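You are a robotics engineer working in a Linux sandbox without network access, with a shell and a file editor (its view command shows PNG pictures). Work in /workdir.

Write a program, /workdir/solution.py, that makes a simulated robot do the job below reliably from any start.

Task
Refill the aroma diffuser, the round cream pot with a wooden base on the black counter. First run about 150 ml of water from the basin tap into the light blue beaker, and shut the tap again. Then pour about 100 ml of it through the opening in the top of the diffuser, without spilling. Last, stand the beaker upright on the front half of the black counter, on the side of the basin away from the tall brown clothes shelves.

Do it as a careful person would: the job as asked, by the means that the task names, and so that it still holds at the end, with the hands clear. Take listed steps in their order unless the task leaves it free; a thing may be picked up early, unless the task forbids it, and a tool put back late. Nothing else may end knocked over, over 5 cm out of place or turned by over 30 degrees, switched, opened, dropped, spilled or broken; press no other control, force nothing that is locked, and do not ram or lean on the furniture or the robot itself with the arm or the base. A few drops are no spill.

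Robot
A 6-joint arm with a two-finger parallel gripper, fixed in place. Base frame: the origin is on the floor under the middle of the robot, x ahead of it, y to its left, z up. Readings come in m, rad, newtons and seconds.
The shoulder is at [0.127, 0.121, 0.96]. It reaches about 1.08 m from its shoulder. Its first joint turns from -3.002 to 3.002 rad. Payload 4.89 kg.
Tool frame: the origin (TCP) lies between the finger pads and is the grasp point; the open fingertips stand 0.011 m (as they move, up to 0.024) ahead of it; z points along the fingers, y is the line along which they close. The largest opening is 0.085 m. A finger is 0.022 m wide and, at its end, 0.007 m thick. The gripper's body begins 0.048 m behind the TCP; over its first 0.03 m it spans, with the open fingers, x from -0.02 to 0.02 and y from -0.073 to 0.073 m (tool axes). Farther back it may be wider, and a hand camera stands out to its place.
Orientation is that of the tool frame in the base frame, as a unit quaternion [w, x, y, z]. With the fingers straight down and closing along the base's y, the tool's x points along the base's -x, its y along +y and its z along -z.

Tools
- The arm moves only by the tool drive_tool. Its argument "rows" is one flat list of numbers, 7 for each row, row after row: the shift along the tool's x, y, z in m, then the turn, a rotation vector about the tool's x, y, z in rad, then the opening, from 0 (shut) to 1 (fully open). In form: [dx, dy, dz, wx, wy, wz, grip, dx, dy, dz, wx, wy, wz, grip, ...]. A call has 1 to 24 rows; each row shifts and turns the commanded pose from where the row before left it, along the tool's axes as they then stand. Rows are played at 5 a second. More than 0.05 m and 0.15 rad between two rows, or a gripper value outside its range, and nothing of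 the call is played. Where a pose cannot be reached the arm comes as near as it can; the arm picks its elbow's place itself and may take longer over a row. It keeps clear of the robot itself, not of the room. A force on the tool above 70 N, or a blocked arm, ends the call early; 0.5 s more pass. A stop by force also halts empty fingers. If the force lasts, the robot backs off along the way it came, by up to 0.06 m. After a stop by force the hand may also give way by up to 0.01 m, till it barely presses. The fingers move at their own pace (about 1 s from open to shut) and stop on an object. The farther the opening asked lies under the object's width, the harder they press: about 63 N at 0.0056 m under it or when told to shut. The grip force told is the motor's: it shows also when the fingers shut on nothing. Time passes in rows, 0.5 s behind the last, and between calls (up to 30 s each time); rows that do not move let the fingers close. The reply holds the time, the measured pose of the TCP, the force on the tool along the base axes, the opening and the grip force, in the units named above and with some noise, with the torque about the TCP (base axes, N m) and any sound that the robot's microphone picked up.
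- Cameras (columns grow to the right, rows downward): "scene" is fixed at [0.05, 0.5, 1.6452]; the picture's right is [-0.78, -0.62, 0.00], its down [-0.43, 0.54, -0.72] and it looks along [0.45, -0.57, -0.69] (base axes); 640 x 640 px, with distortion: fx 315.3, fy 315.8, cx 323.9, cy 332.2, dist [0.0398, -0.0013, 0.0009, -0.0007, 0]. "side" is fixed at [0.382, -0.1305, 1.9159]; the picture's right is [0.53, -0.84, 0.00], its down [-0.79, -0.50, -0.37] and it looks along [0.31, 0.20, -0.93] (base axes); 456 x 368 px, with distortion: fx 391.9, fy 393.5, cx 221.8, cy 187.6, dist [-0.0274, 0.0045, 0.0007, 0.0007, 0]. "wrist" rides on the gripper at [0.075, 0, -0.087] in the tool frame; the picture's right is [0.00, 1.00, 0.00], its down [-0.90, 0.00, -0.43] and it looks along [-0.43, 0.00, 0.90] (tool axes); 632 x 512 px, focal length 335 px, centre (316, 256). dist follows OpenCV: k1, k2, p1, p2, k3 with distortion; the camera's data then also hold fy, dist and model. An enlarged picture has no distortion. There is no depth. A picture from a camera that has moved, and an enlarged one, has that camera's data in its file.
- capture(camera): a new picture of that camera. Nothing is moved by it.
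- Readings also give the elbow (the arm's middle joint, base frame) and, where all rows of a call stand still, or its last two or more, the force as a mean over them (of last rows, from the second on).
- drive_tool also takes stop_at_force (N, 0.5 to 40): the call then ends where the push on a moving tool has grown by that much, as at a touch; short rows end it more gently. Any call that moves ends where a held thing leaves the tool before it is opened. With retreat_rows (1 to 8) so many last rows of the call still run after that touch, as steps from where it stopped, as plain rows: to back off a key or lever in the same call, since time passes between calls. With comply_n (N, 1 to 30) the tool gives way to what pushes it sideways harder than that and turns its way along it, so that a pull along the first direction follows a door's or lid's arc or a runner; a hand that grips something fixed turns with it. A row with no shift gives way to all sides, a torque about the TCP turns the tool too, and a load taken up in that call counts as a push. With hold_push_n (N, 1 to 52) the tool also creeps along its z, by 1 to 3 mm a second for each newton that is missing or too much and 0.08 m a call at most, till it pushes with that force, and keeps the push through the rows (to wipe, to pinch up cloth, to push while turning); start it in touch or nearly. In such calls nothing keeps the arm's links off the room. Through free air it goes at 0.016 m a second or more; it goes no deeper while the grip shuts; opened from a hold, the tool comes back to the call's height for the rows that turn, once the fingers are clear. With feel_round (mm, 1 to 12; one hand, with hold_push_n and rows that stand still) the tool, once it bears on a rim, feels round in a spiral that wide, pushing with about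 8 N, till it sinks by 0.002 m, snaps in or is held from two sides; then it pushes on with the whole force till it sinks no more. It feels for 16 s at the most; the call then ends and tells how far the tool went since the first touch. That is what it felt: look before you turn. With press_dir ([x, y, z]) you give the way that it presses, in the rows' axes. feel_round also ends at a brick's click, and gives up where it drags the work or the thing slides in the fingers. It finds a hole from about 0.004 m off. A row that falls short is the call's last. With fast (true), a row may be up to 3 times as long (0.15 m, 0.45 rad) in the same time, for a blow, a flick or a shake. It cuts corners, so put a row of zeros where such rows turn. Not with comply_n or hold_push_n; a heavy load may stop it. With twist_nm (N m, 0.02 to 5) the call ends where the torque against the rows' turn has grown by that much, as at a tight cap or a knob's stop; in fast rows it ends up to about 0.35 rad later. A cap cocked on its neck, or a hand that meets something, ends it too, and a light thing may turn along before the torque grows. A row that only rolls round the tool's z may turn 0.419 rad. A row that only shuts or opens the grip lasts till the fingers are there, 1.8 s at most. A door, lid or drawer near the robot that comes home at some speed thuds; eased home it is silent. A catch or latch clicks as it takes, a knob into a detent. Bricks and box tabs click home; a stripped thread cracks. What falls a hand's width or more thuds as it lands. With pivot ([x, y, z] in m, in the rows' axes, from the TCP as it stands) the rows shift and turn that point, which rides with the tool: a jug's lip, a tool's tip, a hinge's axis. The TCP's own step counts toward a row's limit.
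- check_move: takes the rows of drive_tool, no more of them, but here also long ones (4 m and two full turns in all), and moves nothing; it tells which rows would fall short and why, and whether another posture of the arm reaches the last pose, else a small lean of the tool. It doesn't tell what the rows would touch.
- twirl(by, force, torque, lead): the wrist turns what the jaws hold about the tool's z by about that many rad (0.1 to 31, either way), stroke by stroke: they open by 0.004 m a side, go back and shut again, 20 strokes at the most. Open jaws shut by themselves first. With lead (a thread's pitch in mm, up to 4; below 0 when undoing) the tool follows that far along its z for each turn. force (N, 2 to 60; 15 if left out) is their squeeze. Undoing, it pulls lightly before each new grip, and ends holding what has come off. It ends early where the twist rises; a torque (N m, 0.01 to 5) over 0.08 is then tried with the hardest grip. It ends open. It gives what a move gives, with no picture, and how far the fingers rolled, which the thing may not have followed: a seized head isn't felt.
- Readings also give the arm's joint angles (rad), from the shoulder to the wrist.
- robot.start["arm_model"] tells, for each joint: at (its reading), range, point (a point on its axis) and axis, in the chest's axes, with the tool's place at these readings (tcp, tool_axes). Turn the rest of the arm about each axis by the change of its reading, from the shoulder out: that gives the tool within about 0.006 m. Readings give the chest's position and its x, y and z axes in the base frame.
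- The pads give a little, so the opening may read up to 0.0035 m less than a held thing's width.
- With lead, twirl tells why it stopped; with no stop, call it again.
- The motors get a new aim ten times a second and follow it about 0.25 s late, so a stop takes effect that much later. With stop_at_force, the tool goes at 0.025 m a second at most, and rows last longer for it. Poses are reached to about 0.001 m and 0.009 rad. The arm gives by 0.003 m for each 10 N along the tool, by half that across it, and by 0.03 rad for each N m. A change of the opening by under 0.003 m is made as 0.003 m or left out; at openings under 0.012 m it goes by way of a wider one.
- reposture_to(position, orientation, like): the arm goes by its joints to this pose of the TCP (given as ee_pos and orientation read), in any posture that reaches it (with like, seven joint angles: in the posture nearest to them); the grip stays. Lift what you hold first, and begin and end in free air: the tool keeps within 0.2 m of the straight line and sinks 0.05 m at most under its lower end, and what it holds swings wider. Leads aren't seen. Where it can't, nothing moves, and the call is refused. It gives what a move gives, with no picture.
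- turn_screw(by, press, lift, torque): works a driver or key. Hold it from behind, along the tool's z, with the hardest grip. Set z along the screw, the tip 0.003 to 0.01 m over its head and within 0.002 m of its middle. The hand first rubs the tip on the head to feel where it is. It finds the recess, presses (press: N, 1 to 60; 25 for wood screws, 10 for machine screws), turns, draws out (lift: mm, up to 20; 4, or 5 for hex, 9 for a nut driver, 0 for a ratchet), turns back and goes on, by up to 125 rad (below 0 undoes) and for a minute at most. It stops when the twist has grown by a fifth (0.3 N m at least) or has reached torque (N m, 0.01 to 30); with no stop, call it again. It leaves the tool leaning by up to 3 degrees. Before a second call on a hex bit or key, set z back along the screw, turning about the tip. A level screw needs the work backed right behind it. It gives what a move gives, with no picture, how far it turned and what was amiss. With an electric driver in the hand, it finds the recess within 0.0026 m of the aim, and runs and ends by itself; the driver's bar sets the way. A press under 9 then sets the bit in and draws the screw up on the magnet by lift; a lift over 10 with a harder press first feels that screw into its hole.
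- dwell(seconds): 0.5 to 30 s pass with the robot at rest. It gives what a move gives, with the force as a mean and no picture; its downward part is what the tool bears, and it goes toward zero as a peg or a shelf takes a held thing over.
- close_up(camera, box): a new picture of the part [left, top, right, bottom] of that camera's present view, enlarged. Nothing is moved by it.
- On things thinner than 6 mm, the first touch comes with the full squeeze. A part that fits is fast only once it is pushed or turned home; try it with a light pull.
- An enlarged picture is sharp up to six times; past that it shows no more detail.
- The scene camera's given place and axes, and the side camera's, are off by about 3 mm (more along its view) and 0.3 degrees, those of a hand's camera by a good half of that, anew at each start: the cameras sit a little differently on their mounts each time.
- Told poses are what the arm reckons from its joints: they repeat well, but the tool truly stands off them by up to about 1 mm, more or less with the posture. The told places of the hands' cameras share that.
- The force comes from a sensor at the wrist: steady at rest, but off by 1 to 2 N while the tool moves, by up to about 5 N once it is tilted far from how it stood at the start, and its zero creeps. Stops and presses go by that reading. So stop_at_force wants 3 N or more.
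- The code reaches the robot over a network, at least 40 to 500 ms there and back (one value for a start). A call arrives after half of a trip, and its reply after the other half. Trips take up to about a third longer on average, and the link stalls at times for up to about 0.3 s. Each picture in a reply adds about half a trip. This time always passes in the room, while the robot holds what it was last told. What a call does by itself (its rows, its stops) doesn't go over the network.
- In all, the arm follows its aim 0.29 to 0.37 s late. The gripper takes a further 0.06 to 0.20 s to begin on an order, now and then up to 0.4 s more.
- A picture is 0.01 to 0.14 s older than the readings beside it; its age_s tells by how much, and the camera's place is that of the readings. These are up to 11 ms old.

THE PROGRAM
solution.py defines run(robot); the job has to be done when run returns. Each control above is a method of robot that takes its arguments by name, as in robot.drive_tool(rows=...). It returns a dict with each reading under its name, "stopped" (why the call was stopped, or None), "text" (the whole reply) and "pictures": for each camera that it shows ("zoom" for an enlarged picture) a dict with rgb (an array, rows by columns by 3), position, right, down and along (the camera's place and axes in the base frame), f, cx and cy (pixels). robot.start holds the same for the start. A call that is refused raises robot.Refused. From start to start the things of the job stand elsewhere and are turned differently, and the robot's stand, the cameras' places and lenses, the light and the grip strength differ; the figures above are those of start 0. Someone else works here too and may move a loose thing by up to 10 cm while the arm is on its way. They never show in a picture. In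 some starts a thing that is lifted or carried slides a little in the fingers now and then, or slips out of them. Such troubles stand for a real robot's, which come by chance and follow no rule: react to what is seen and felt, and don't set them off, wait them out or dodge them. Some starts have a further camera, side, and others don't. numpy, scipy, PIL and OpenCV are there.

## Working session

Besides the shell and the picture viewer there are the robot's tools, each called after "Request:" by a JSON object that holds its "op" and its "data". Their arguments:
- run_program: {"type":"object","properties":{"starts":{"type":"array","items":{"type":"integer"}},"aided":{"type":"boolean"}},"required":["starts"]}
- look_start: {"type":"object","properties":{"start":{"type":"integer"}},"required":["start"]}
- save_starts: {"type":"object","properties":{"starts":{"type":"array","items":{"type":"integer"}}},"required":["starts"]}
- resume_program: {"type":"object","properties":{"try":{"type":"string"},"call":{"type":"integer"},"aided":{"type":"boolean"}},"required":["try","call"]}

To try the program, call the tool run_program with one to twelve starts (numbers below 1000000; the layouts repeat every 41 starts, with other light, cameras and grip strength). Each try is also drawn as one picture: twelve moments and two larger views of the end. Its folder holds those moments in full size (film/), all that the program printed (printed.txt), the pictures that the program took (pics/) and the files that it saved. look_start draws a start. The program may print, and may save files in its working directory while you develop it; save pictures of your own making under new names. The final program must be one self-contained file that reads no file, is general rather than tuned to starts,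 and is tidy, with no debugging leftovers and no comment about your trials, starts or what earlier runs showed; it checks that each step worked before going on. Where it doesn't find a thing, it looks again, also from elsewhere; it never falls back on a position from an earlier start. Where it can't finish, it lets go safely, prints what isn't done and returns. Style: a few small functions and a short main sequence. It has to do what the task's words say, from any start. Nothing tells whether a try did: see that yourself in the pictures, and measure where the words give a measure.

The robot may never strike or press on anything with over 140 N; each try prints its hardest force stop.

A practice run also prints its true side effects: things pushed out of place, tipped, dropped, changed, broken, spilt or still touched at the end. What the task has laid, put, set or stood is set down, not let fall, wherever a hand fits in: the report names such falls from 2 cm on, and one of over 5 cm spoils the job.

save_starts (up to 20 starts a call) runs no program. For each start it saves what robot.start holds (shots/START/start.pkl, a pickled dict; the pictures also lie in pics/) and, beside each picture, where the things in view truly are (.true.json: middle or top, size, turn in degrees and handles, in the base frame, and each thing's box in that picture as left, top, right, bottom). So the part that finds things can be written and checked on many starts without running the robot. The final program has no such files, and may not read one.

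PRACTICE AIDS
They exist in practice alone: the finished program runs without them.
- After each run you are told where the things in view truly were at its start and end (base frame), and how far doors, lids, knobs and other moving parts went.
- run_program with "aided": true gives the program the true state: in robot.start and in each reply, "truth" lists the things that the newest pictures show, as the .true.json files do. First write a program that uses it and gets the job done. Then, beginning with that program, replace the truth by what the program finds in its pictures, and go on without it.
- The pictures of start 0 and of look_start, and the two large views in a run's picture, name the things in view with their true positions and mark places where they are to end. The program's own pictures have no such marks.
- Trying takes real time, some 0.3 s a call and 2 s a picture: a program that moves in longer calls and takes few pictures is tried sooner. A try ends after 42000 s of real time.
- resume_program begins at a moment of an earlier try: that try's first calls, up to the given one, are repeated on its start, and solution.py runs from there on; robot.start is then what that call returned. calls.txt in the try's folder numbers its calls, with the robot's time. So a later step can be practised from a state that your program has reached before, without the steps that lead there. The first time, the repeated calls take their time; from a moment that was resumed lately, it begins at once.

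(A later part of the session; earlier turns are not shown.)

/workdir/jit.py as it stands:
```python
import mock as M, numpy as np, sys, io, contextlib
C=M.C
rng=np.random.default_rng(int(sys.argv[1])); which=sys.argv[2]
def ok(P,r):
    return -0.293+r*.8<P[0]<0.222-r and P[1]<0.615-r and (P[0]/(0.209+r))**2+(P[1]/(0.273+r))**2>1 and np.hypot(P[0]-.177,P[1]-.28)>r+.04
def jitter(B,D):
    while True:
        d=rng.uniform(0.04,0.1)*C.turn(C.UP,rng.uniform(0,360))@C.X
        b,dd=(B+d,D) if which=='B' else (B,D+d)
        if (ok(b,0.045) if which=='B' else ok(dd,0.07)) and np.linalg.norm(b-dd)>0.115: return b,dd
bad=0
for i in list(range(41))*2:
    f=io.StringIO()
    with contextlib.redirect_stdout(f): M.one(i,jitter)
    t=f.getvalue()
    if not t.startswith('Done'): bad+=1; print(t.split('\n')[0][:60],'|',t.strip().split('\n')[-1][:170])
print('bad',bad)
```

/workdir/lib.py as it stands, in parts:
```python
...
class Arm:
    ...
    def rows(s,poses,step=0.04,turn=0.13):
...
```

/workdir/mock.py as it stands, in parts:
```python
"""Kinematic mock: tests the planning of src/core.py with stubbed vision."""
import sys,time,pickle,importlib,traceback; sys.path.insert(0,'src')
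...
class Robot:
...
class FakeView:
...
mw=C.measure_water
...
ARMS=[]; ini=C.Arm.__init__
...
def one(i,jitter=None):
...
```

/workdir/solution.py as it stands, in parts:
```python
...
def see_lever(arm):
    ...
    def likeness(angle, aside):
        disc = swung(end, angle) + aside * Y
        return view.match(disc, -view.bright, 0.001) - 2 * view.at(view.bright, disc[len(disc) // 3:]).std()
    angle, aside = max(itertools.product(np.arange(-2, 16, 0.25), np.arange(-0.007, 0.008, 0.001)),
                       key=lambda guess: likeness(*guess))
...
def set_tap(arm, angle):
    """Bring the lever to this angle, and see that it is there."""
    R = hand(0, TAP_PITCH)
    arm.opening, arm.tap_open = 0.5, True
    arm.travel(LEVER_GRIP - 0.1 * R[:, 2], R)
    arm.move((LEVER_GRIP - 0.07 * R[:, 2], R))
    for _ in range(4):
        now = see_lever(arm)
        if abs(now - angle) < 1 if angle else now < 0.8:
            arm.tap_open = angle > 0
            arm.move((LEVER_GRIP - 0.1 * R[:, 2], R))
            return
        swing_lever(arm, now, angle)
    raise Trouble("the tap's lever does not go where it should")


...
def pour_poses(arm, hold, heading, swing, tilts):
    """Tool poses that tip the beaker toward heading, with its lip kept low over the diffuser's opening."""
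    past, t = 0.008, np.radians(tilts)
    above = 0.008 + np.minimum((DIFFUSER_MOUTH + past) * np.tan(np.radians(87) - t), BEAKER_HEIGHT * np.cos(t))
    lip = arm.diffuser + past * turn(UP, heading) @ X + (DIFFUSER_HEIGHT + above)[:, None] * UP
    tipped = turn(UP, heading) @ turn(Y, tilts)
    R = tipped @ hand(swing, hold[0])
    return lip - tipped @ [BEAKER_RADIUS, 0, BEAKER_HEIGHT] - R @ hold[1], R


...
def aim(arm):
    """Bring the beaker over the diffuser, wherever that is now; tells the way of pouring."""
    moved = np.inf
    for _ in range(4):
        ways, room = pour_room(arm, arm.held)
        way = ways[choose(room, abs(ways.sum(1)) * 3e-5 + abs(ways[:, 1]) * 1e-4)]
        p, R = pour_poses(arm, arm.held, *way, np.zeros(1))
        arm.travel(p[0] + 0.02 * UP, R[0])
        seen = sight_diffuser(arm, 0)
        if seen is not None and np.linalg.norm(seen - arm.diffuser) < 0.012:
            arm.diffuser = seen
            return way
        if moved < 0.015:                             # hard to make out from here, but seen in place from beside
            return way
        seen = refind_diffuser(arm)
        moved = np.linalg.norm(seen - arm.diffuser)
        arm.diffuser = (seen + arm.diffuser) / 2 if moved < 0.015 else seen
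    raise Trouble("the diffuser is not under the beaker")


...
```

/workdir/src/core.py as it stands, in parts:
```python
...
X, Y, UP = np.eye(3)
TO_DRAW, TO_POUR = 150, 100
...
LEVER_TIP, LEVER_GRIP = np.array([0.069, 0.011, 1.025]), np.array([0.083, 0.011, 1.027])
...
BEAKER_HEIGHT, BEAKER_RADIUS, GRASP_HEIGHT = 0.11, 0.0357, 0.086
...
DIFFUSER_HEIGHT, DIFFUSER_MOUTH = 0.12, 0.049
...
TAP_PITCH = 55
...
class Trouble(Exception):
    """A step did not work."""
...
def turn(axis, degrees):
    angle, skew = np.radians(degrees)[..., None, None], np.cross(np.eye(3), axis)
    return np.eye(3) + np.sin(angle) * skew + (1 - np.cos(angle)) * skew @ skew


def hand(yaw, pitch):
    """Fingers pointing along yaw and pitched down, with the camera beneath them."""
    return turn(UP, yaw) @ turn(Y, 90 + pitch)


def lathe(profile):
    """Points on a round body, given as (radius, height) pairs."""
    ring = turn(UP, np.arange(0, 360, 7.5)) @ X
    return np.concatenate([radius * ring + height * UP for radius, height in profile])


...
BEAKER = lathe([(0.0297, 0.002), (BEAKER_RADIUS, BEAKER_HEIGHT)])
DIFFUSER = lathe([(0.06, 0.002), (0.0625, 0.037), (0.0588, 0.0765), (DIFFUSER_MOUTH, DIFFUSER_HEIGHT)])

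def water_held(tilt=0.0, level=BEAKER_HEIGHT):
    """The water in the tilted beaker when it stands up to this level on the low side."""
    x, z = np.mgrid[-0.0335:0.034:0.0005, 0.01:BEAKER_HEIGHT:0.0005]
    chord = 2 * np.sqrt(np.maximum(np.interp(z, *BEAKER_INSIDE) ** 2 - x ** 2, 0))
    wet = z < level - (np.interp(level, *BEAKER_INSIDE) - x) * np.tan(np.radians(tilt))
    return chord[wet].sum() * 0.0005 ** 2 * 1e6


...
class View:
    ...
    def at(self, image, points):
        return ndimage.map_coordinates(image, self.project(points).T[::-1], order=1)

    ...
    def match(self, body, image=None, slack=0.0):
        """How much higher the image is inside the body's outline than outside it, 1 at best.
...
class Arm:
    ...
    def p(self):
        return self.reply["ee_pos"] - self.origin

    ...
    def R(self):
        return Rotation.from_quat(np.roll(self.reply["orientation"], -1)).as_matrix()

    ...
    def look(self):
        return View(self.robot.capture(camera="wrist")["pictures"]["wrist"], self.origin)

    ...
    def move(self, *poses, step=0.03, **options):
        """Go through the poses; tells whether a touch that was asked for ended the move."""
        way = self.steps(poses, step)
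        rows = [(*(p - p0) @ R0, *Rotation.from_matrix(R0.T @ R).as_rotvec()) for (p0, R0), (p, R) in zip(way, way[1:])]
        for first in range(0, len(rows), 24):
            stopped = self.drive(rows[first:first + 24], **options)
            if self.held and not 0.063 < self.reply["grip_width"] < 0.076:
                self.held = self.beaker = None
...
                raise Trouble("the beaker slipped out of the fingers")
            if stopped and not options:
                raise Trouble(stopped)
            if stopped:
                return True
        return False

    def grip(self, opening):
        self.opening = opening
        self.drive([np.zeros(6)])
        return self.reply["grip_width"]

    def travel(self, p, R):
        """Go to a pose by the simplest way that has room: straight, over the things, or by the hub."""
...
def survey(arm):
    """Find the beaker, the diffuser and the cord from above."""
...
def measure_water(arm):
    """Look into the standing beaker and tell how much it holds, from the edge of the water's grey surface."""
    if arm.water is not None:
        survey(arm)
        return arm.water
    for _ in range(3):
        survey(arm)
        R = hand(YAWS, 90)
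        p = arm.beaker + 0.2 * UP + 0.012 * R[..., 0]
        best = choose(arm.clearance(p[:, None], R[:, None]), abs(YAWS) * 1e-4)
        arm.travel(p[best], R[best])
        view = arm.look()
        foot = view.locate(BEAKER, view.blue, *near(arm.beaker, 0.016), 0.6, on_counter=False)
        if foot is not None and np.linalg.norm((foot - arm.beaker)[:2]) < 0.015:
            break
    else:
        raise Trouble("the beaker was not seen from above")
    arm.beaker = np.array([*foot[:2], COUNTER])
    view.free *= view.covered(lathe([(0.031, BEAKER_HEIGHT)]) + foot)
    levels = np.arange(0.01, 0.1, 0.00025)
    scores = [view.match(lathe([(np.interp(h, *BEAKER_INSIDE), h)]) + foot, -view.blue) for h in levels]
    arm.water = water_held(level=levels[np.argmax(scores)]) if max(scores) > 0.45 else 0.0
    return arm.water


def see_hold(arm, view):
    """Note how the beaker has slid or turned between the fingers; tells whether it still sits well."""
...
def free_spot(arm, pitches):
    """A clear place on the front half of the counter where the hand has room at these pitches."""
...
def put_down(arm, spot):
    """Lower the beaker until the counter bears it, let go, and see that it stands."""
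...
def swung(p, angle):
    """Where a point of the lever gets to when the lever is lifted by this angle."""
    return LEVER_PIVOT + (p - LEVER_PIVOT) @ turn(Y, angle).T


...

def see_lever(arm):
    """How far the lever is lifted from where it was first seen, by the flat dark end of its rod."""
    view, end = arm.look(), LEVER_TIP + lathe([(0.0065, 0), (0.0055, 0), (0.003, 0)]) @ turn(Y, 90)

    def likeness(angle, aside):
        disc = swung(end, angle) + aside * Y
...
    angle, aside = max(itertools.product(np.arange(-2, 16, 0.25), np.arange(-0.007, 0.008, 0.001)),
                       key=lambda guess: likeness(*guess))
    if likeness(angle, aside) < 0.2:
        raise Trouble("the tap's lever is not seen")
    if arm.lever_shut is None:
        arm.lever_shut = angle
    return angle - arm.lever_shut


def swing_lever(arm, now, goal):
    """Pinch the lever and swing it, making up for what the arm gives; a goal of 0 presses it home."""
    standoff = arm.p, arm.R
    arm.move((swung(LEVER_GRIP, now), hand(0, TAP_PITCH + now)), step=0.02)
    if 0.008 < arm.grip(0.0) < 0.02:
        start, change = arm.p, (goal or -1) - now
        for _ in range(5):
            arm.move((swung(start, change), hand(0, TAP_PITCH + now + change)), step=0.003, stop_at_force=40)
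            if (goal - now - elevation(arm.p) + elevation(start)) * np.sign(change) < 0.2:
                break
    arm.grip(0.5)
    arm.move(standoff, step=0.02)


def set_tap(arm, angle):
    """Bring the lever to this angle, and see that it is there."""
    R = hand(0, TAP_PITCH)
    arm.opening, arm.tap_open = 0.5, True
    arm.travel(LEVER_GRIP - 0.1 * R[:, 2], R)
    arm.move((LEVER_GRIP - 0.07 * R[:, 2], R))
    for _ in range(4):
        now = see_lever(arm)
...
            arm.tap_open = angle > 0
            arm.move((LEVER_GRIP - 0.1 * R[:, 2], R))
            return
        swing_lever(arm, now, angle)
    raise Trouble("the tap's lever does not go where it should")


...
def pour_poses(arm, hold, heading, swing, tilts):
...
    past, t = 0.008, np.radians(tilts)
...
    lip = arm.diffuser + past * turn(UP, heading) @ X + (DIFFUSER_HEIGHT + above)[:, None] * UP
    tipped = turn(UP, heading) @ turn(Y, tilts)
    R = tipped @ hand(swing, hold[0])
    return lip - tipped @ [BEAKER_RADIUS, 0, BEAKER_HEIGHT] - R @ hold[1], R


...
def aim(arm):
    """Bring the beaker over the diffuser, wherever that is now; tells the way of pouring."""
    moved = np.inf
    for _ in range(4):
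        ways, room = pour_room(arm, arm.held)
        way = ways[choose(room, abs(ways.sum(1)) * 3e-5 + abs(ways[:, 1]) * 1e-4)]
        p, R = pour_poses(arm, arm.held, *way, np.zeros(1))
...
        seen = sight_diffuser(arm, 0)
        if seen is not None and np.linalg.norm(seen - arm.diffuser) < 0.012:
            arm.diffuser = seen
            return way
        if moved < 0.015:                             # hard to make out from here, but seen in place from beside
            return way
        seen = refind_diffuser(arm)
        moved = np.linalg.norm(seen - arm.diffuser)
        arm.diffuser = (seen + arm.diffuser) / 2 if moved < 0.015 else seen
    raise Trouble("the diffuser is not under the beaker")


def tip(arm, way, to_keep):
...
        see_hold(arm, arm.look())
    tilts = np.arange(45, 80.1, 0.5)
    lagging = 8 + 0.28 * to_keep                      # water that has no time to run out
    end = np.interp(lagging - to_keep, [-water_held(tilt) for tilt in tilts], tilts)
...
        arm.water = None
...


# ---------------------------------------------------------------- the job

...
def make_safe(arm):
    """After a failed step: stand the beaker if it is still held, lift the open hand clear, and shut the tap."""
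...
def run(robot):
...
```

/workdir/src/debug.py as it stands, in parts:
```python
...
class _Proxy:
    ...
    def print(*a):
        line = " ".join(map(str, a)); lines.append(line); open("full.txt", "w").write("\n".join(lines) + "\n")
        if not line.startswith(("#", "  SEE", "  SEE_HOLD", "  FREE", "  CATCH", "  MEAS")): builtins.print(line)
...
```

```bash
cd /workdir && python3 - <<'E'
s=open('src/core.py').read()
def rep(a,b):
    global s
    assert s.count(a)==1,(s.count(a),a); s=s.replace(a,b)
rep('''        return view.match(disc, -view.bright, 0.001) - 2 * view.at(view.bright, disc[len(disc) // 3:]).std()
''','''        face = np.sort(view.at(view.bright, disc[len(disc) // 3:]))
        face = face[:len(face) * 3 // 4]              # without the glint of a drop
        return view.match(disc, -view.bright, 0.001) - 3 * face.std()
''')
rep("if abs(now - angle) < 1 if angle else now < 0.8:","if abs(now - angle) < (1.4 if angle else 0.9):")
rep('''    above = 0.008 + np.minimum((DIFFUSER_MOUTH + past) * np.tan(np.radians(87) - t), BEAKER_HEIGHT * np.cos(t))
''','''    gap, slope = np.interp(tilts, (0, 35, 54), (0.028, 0.02, 0.01)), np.radians(87) - t
    above = np.minimum((DIFFUSER_MOUTH + past) * np.tan(slope) + gap / np.cos(slope), BEAKER_HEIGHT * np.cos(t) + gap)
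''')
rep('''"""Tool poses that tip the beaker toward heading, with its lip kept low over the diffuser's opening."""''',
    '''"""Tool poses that tip the beaker toward heading: lip low over the opening, wall and foot clear of the rim."""''')
rep("arm.travel(p[0] + 0.02 * UP, R[0])","arm.travel(p[0], R[0])")
a=s.index("def tip(arm"); b=s.index("# ---------------------------------------------------------------- the job")
s=s[:a]+'''def tip(arm, way, to_keep):
    """Lean the beaker to just short of pouring, then tip and right it in one brisk sweep, as a slow pour dribbles."""
    def sweep(tilts):
        arm.move(*zip(*pour_poses(arm, arm.held, *way, tilts)), step=0.045)
        see_hold(arm, arm.look())
    tilts = np.arange(45, 80.1, 0.5)
    lagging = 8 + 0.28 * to_keep                      # water that has no time to run out
    end = np.interp(lagging - to_keep, [-water_held(tilt) for tilt in tilts], tilts)
    free_force = arm.reply["ft_force"][2]
    sweep(np.linspace(0, 42, 11))
    touching = arm.reply["ft_force"][2] - free_force > 6
    if not touching:
        arm.water = None
        sweep(np.r_[np.linspace(42, end, round((end - 42) / 3) + 1)[1:], [end] * 4, np.linspace(end, 42, 6)[1:]])
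    sweep(np.linspace(35, 0, 6))
    if touching:
        raise Trouble("the beaker touched the diffuser")


'''+s[b:]
rep('''                self.held = self.beaker = None
''','''                self.held = self.beaker = None
                self.water = None if self.water else self.water
''')
rep('''    if arm.water is not None:
        return arm.water
    for _ in range(3):
''','''    if arm.water is not None:
        survey(arm)
        return arm.water
    for _ in range(3):
''')
open('src/core.py','w').write(s)
E
sed -n '/^def measure_water/,/^def see_hold/p;/^# -* the job/,$p' src/core.py
```

```text
def measure_water(arm):
    """Look into the standing beaker and tell how much it holds, from the edge of the water's grey surface."""
    if arm.water is not None:
        survey(arm)
        return arm.water
    for _ in range(3):
        survey(arm)
        R = hand(YAWS, 90)
        p = arm.beaker + 0.2 * UP + 0.012 * R[..., 0]
        best = choose(arm.clearance(p[:, None], R[:, None]), abs(YAWS) * 1e-4)
        arm.travel(p[best], R[best])
        view = arm.look()
        foot = view.locate(BEAKER, view.blue, *near(arm.beaker, 0.016), 0.6, on_counter=False)
        if foot is not None and np.linalg.norm((foot - arm.beaker)[:2]) < 0.015:
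            break
    else:
        raise Trouble("the beaker was not seen from above")
    arm.beaker = np.array([*foot[:2], COUNTER])
    view.free *= view.covered(lathe([(0.031, BEAKER_HEIGHT)]) + foot)
    levels = np.arange(0.01, 0.1, 0.00025)
    scores = [view.match(lathe([(np.interp(h, *BEAKER_INSIDE), h)]) + foot, -view.blue) for h in levels]
    arm.water = water_held(level=levels[np.argmax(scores)]) if max(scores) > 0.45 else 0.0
    return arm.water


def see_hold(arm, view):
# ---------------------------------------------------------------- the job

def draw_water(arm):
    """Run the tap, catch the water, stand the beaker and shut the tap; tells how much the beaker holds."""
    missing = TO_DRAW - measure_water(arm)
    if missing > 20:
        survey(arm)
        spot = free_spot(arm, (TAP_PITCH, 35))
        set_tap(arm, TAP_ANGLE)
        pick_up(arm, TAP_PITCH)
        catch_water(arm, missing)
        put_down(arm, spot)
        set_tap(arm, 0)
        if measure_water(arm) < TO_DRAW - 20:
            raise Trouble("there is too little water in the beaker")
    return arm.water


def pour_water(arm, to_keep):
    """Pour into the diffuser all but this much, and stand the beaker on the counter."""
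    if measure_water(arm) > to_keep + 20:
        pick_up(arm, pouring_pitch(arm))
        tip(arm, aim(arm), to_keep)
        put_down(arm, free_spot(arm, [arm.held[0]]))
        if measure_water(arm) > to_keep + 20:
            raise Trouble("too little water was poured")


def leave_beaker(arm):
    """See from above that the beaker stands on the front half of the counter, and move it there if not."""
    for _ in range(3):
        survey(arm)
        if (abs(arm.beaker[:2] - np.mean(GOAL, 0)) < np.ptp(GOAL, axis=0) / 2 + 0.008).all():
            return
        spot = free_spot(arm, [TAP_PITCH])
        pick_up(arm, TAP_PITCH)
        put_down(arm, spot)
    raise Trouble("the beaker does not stay on the front half of the counter")


def make_safe(arm):
    """After a failed step: stand the beaker if it is still held, lift the open hand clear, and shut the tap."""
    if arm.held:
        put_down(arm, free_spot(arm, [arm.held[0]]))
    arm.grip(1.0)
    arm.move((arm.p - 0.04 * arm.R[:, 2], arm.R))
    if arm.tap_open:
        set_tap(arm, 0)


def persist(step, arm, *args):
    """Do a step, and after a mishap make things safe and do it again."""
    for attempt in range(6):
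        try:
            if attempt:
                make_safe(arm)
            return step(arm, *args)
        except Trouble as trouble:
            print(f"{step.__name__}: {trouble}")
    make_safe(arm)
    raise Trouble("the step failed again and again")


def run(robot):
    arm = Arm(robot)
    to_do = ["draw the water and shut the tap", "pour into the diffuser", "stand the beaker on the counter"]
    try:
        find_basin(arm)
        drawn = persist(draw_water, arm)
        to_do.pop(0)
        persist(pour_water, arm, drawn - TO_POUR)
        poured = drawn - arm.water
        to_do.pop(0)
        persist(leave_beaker, arm)
        print(f"Done: drew {drawn:.0f} ml, poured {poured:.0f} ml and stood the beaker on the counter.")
    except (Trouble, robot.Refused) as trouble:
        print(f"Stopped, as {trouble}. Not done: {'; '.join(to_do)}.")
```

```bash
cd /workdir && python3 - <<'E'
s=open('src/core.py').read()
def rep(a,b):
    global s
    assert s.count(a)==1,(s.count(a),a); s=s.replace(a,b)
rep('''    if arm.water is not None:
        survey(arm)
        return arm.water
''','''    if arm.water is not None:
        return arm.water
''')
rep('''                self.water = None if self.water else self.water
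''','''                if self.water:
                    self.water = None
''')
rep('''                make_safe(arm)
            return step(arm, *args)
        except Trouble as trouble:
''','''                make_safe(arm)
                survey(arm)
            return step(arm, *args)
        except (Trouble, arm.robot.Refused) as trouble:
''')
rep('''"""Do a step, and after a mishap make things safe and do it again."""''','''"""Do a step; after a mishap make things safe, look afresh and do it again."""''')
rep('''        print(f"Done: drew {drawn:.0f} ml, poured {poured:.0f} ml and stood the beaker on the counter.")
''','''        verdict = "Done" if max(abs(drawn - TO_DRAW), abs(poured - TO_POUR)) < 25 else "The amounts are not as asked"
        print(f"{verdict}: drew {drawn:.0f} ml, poured {poured:.0f} ml and stood the beaker on the counter.")
''')
a=s.index("def see_lever(arm):"); b=s.index("def swing_lever(")
s=s[:a]+'''def lever_likeness(view, angle, aside):
    """How well the flat dark end of the lever's rod shows where this angle and sideways offset put it."""
    disc = swung(LEVER_END, angle) + aside * Y
    face = np.sort(view.at(view.bright, disc[len(disc) // 3:]))
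    face = face[:len(face) * 3 // 4]                  # without the glint of a drop
    return view.match(disc, -view.bright, 0.001) - 3 * face.std()


def see_lever(arm):
    """How far the lever is lifted from where it was first seen."""
    R = hand(0, TAP_PITCH)
    for shift in (0, 0.01, -0.01):
        arm.move((LEVER_GRIP - 0.07 * R[:, 2] + shift * Y, R))
        view = arm.look()
        guesses = itertools.product(np.arange(-2, 16, 0.25), np.arange(-0.007, 0.008, 0.001))
        likeness, angle = max((lever_likeness(view, angle, aside), angle) for angle, aside in guesses)
        if likeness > 0.2:
            if arm.lever_shut is None:
                arm.lever_shut = angle
            return angle - arm.lever_shut
    raise Trouble("the tap's lever is not seen")


'''+s[b:]
rep('''    arm.move((LEVER_GRIP - 0.07 * R[:, 2], R))
    for _ in range(4):''','''    for _ in range(4):''')
rep('''DIFFUSER = lathe(''','''LEVER_END = LEVER_TIP + lathe([(0.0065, 0), (0.0055, 0), (0.003, 0)]) @ turn(Y, 90)
DIFFUSER = lathe(''')
open('src/core.py','w').write(s)
E
cat > fuzz.py <<'E'
import mock as M, numpy as np, sys, io, contextlib, collections
C=M.C; rng=np.random.default_rng(int(sys.argv[1])); P=float(sys.argv[2])
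loc=M.FakeView.locate
def locate(s,body,*a,**k):
    r=s.arm.robot
    if body is not C.BASIN and r.held is None and rng.random()<P/2:
        d=rng.uniform(-.04,.04,3)*[1,1,0]
        if np.linalg.norm(r.B+d-r.D)>0.12 and -0.25<(r.B+d)[0]<0.1 and 0.3<(r.B+d)[1]<0.57: r.B=r.B+d
    return None if rng.random()<P else loc(s,body,*a,**k)
M.FakeView.locate=locate
C.see_hold=lambda arm,v: rng.random()>P/2
drive=M.Robot.drive_tool
def drive_tool(s,rows,**k):
    if rng.random()<P/20: raise KeyError('refused')
    rep=drive(s,rows,**k)
    if s.held is not None and rng.random()<P/4:
        s.held=None; s.B[2]=0.9; s.w=rep['grip_width']=0.059; rep['stopped']='left'
        if not (s.B[1]>0.3 and np.linalg.norm(s.B-s.D)>0.11): s.B=np.array([-0.2,0.33,0.9]) if np.linalg.norm(s.D[:2]-[-.2,.33])>0.13 else np.array([-.1,.53,.9])
    elif rng.random()<P/10: rep['stopped']='force'
    if rng.random()<P/2: rep['ft_force']=[0,0,9]
    if rows[-1]==0: s.lever=5 if s.p[2]>1.032 else 0
    return rep
M.Robot.drive_tool=drive_tool
def lever(arm):
    if rng.random()<P/2: raise C.Trouble('lever')
    return getattr(arm.robot,'lever',0)
C.see_lever=lever
aw=C.await_water
def await_water(arm,amount): aw(arm,amount); arm.robot.ml=getattr(arm.robot,'ml',0)+amount
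C.await_water=await_water
def measure(arm):
    M.FakeView.blue=0
    if arm.water is not None: return arm.water
    M.mw(arm); arm.water=getattr(arm.robot,'ml',0); return arm.water
C.measure_water=measure
pp=C.pour_poses
def pour_poses(arm,hold,h,s,t):
    if len(t)>12: arm.robot.ml=50
    return pp(arm,hold,h,s,t)
C.pour_poses=pour_poses
ends=collections.Counter()
for i in list(range(41))*2:
    f=io.StringIO()
    with contextlib.redirect_stdout(f): M.one(i)
    t=f.getvalue().strip().split('\n'); r=M.ARMS[-1].robot
    ends[(t[-2][:110],'held' if r.held is not None else '','tap' if getattr(r,'lever',0) else '')]+=1
for k,v in ends.most_common(): print(v,k)
E
timeout 200 python3 mock.py 2>&1 | grep -v "^Done" | cut -c1-170 | grep -v "\[(17\|\[(1[4-9]"; (timeout 300 python3 fuzz.py 1 0.1 > /tmp/f1 2>&1 &) ; timeout 300 python3 fuzz.py 2 0.25; sleep 5; cat /tmp/f1
```

```text
1 B [-0.15  0.57] D [0.   0.52] end [-0.15  0.43] pour 0 [(6, 'aim<pour_water'), (6, 'pouring_pitch<pour_water')] t 129 jump 0.3 cpu 1.2
13 B [-0.17  0.3 ] D [-0.03  0.49] end [-0.16  0.43] pour 0 [(11, 'aim<pour_water'), (11, 'pouring_pitch<pour_water')] t 126 jump 0.28 cpu 0.9
16 B [-0.2   0.32] D [0.02 0.48] end [-0.15  0.43] pour 0 [(11, 'aim<pour_water'), (11, 'pouring_pitch<pour_water')] t 128 jump 0.3 cpu 1.2
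19 B [-0.14  0.49] D [-0.01  0.49] end [-0.15  0.43] pour 0 [(11, 'aim<pour_water'), (11, 'pouring_pitch<pour_water')] t 130 jump 0.3 cpu 1.2
20 B [-0.01  0.35] D [-0.06  0.52] end [-0.16  0.43] pour 0 [(11, 'aim<pour_water'), (11, 'pouring_pitch<pour_water')] t 126 jump 0.3 cpu 1.2
23 B [-0.24  0.31] D [-0.03  0.5 ] end [-0.15  0.43] pour 0 [(11, 'aim<pour_water'), (11, 'pouring_pitch<pour_water')] t 128 jump 0.29 cpu 1.2
27 B [-0.21  0.52] D [-0.04  0.5 ] end [-0.15  0.43] pour 0 [(11, 'aim<pour_water'), (11, 'pouring_pitch<pour_water')] t 129 jump 0.3 cpu 1.3
31 B [-0.19  0.31] D [-0.05  0.53] end [-0.15  0.43] pour 0 [(11, 'aim<pour_water'), (11, 'pouring_pitch<pour_water')] t 127 jump 0.29 cpu 1.3
34 B [-0.25  0.49] D [-0.03  0.49] end [-0.15  0.43] pour 0 [(11, 'aim<pour_water'), (11, 'pouring_pitch<pour_water')] t 130 jump 0.29 cpu 0.9
36 B [-0.22  0.57] D [0.01 0.44] end [-0.15  0.42] pour 0 [(8, 'travel<catch_water'), (17, 'travel<aim')] t 131 jump 0.3 cpu 1.1
32 ('Stopped, as the step failed again and again. Not done: draw the water and shut the tap; pour into the diffuser', '', '')
19 ('Done: drew 150 ml, poured 100 ml and stood the beaker on the counter.', '', '')
5 ('Stopped, as the basin was not found. Not done: draw the water and shut the tap; pour into the diffuser; stand ', '', '')
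5 ('Stopped, as the step failed again and again. Not done: pour into the diffuser; stand the beaker on the counter', '', '')
4 ("Stopped, as 'refused'. Not done: draw the water and shut the tap; pour into the diffuser; stand the beaker on ", '', '')
3 ('Stopped, as lever. Not done: draw the water and shut the tap; pour into the diffuser; stand the beaker on the ', '', '')
3 ('Stopped, as force. Not done: draw the water and shut the tap; pour into the diffuser; stand the beaker on the ', '', 'tap')
2 ('Stopped, as lever. Not done: draw the water and shut the tap; pour into the diffuser; stand the beaker on the ', '', 'tap')
2 ('Stopped, as the beaker slipped out of the fingers. Not done: draw the water and shut the tap; pour into the di', '', 'tap')
2 ('Stopped, as the beaker is not standing where it was put. Not done: pour into the diffuser; stand the beaker on', '', '')
2 ('Stopped, as force. Not done: draw the water and shut the tap; pour into the diffuser; stand the beaker on the ', '', '')
1 ("Stopped, as 'refused'. Not done: draw the water and shut the tap; pour into the diffuser; stand the beaker on ", '', 'tap')
1 ('Stopped, as the beaker slipped out of the fingers. Not done: pour into the diffuser; stand the beaker on the c', '', '')
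1 ('Stopped, as the beaker is not standing where it was put. Not done: draw the water and shut the tap; pour into ', '', 'tap')
73 ('Done: drew 150 ml, poured 100 ml and stood the beaker on the counter.', '', '')
3 ('Stopped, as the step failed again and again. Not done: draw the water and shut the tap; pour into the diffuser', '', '')
2 ('Stopped, as the basin was not found. Not done: draw the water and shut the tap; pour into the diffuser; stand ', '', '')
2 ('Stopped, as the step failed again and again. Not done: pour into the diffuser; stand the beaker on the counter', '', '')
1 ('Stopped, as the beaker slipped out of the fingers. Not done: draw the water and shut the tap; pour into the di', '', 'tap')
1 ('Stopped, as force. Not done: draw the water and shut the tap; pour into the diffuser; stand the beaker on the ', '', '')
```

```bash
cd /workdir && python3 - <<'E'
s=open('src/core.py').read()
a=s.index("def make_safe(arm):"); b=s.index("def run(robot):")
s=s[:a]+'''def make_safe(arm):
    """After a failed step: stand the beaker if it is still held, lift the open hand clear, and shut the tap."""
    for _ in range(4):
        try:
            if arm.held:
                put_down(arm, free_spot(arm, [arm.held[0]]))
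            arm.grip(1.0)
            arm.move((arm.p - 0.04 * arm.R[:, 2], arm.R))
            if arm.tap_open:
                set_tap(arm, 0)
            return
        except (Trouble, arm.robot.Refused) as trouble:
            print(f"make_safe: {trouble}")
    raise Trouble("the beaker could not be put down" if arm.held else "the hand or the tap could not be made safe")


def persist(step, arm, *args):
    """Do a step; after a mishap make things safe, look afresh and do it again."""
    for attempt in range(6):
        try:
            if attempt:
                survey(arm)
            return step(arm, *args)
        except (Trouble, arm.robot.Refused) as trouble:
            print(f"{step.__name__}: {trouble}")
            make_safe(arm)
    raise Trouble("the step failed again and again")


'''+s[b:]
open('src/core.py','w').write(s)
E
(timeout 400 python3 fuzz.py 1 0.15 > /tmp/f1 2>&1; timeout 150 python3 jit.py 1 B > /tmp/f2 2>&1 ) & timeout 400 python3 jit.py 1 D; wait; cat /tmp/f1 /tmp/f2; cat src/core.py src/debug.py > solution.py
```

```text
draw_water: there is no room for the arm | 1 B [-0.15  0.57] D [-0.05  0.5 ] end [-0.15  0.57] pour 0 [(26, 'free_spot<draw_water'), (26, 'free_spot<draw_water')] t 171 jump 0.09 cpu 2.7
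draw_water: there is no room for the arm | 17 B [-0.15  0.53] D [-0.14  0.42] end [-0.15  0.53] pour 0 [(27, 'free_spot<draw_water'), (27, 'free_spot<draw_water')] t 172 jump 0.11 cpu 3.4
bad 2
68 ('Done: drew 150 ml, poured 100 ml and stood the beaker on the counter.', '', '')
7 ('Stopped, as the step failed again and again. Not done: draw the water and shut the tap; pour into the diffuser', '', '')
2 ('Stopped, as the step failed again and again. Not done: pour into the diffuser; stand the beaker on the counter', '', '')
2 ("Stopped, as 'refused'. Not done: draw the water and shut the tap; pour into the diffuser; stand the beaker on ", '', '')
1 ('Stopped, as the hand or the tap could not be made safe. Not done: draw the water and shut the tap; pour into t', '', 'tap')
1 ('Stopped, as force. Not done: draw the water and shut the tap; pour into the diffuser; stand the beaker on the ', '', '')
1 ('Stopped, as the basin was not found. Not done: draw the water and shut the tap; pour into the diffuser; stand ', '', '')
bad 0
```

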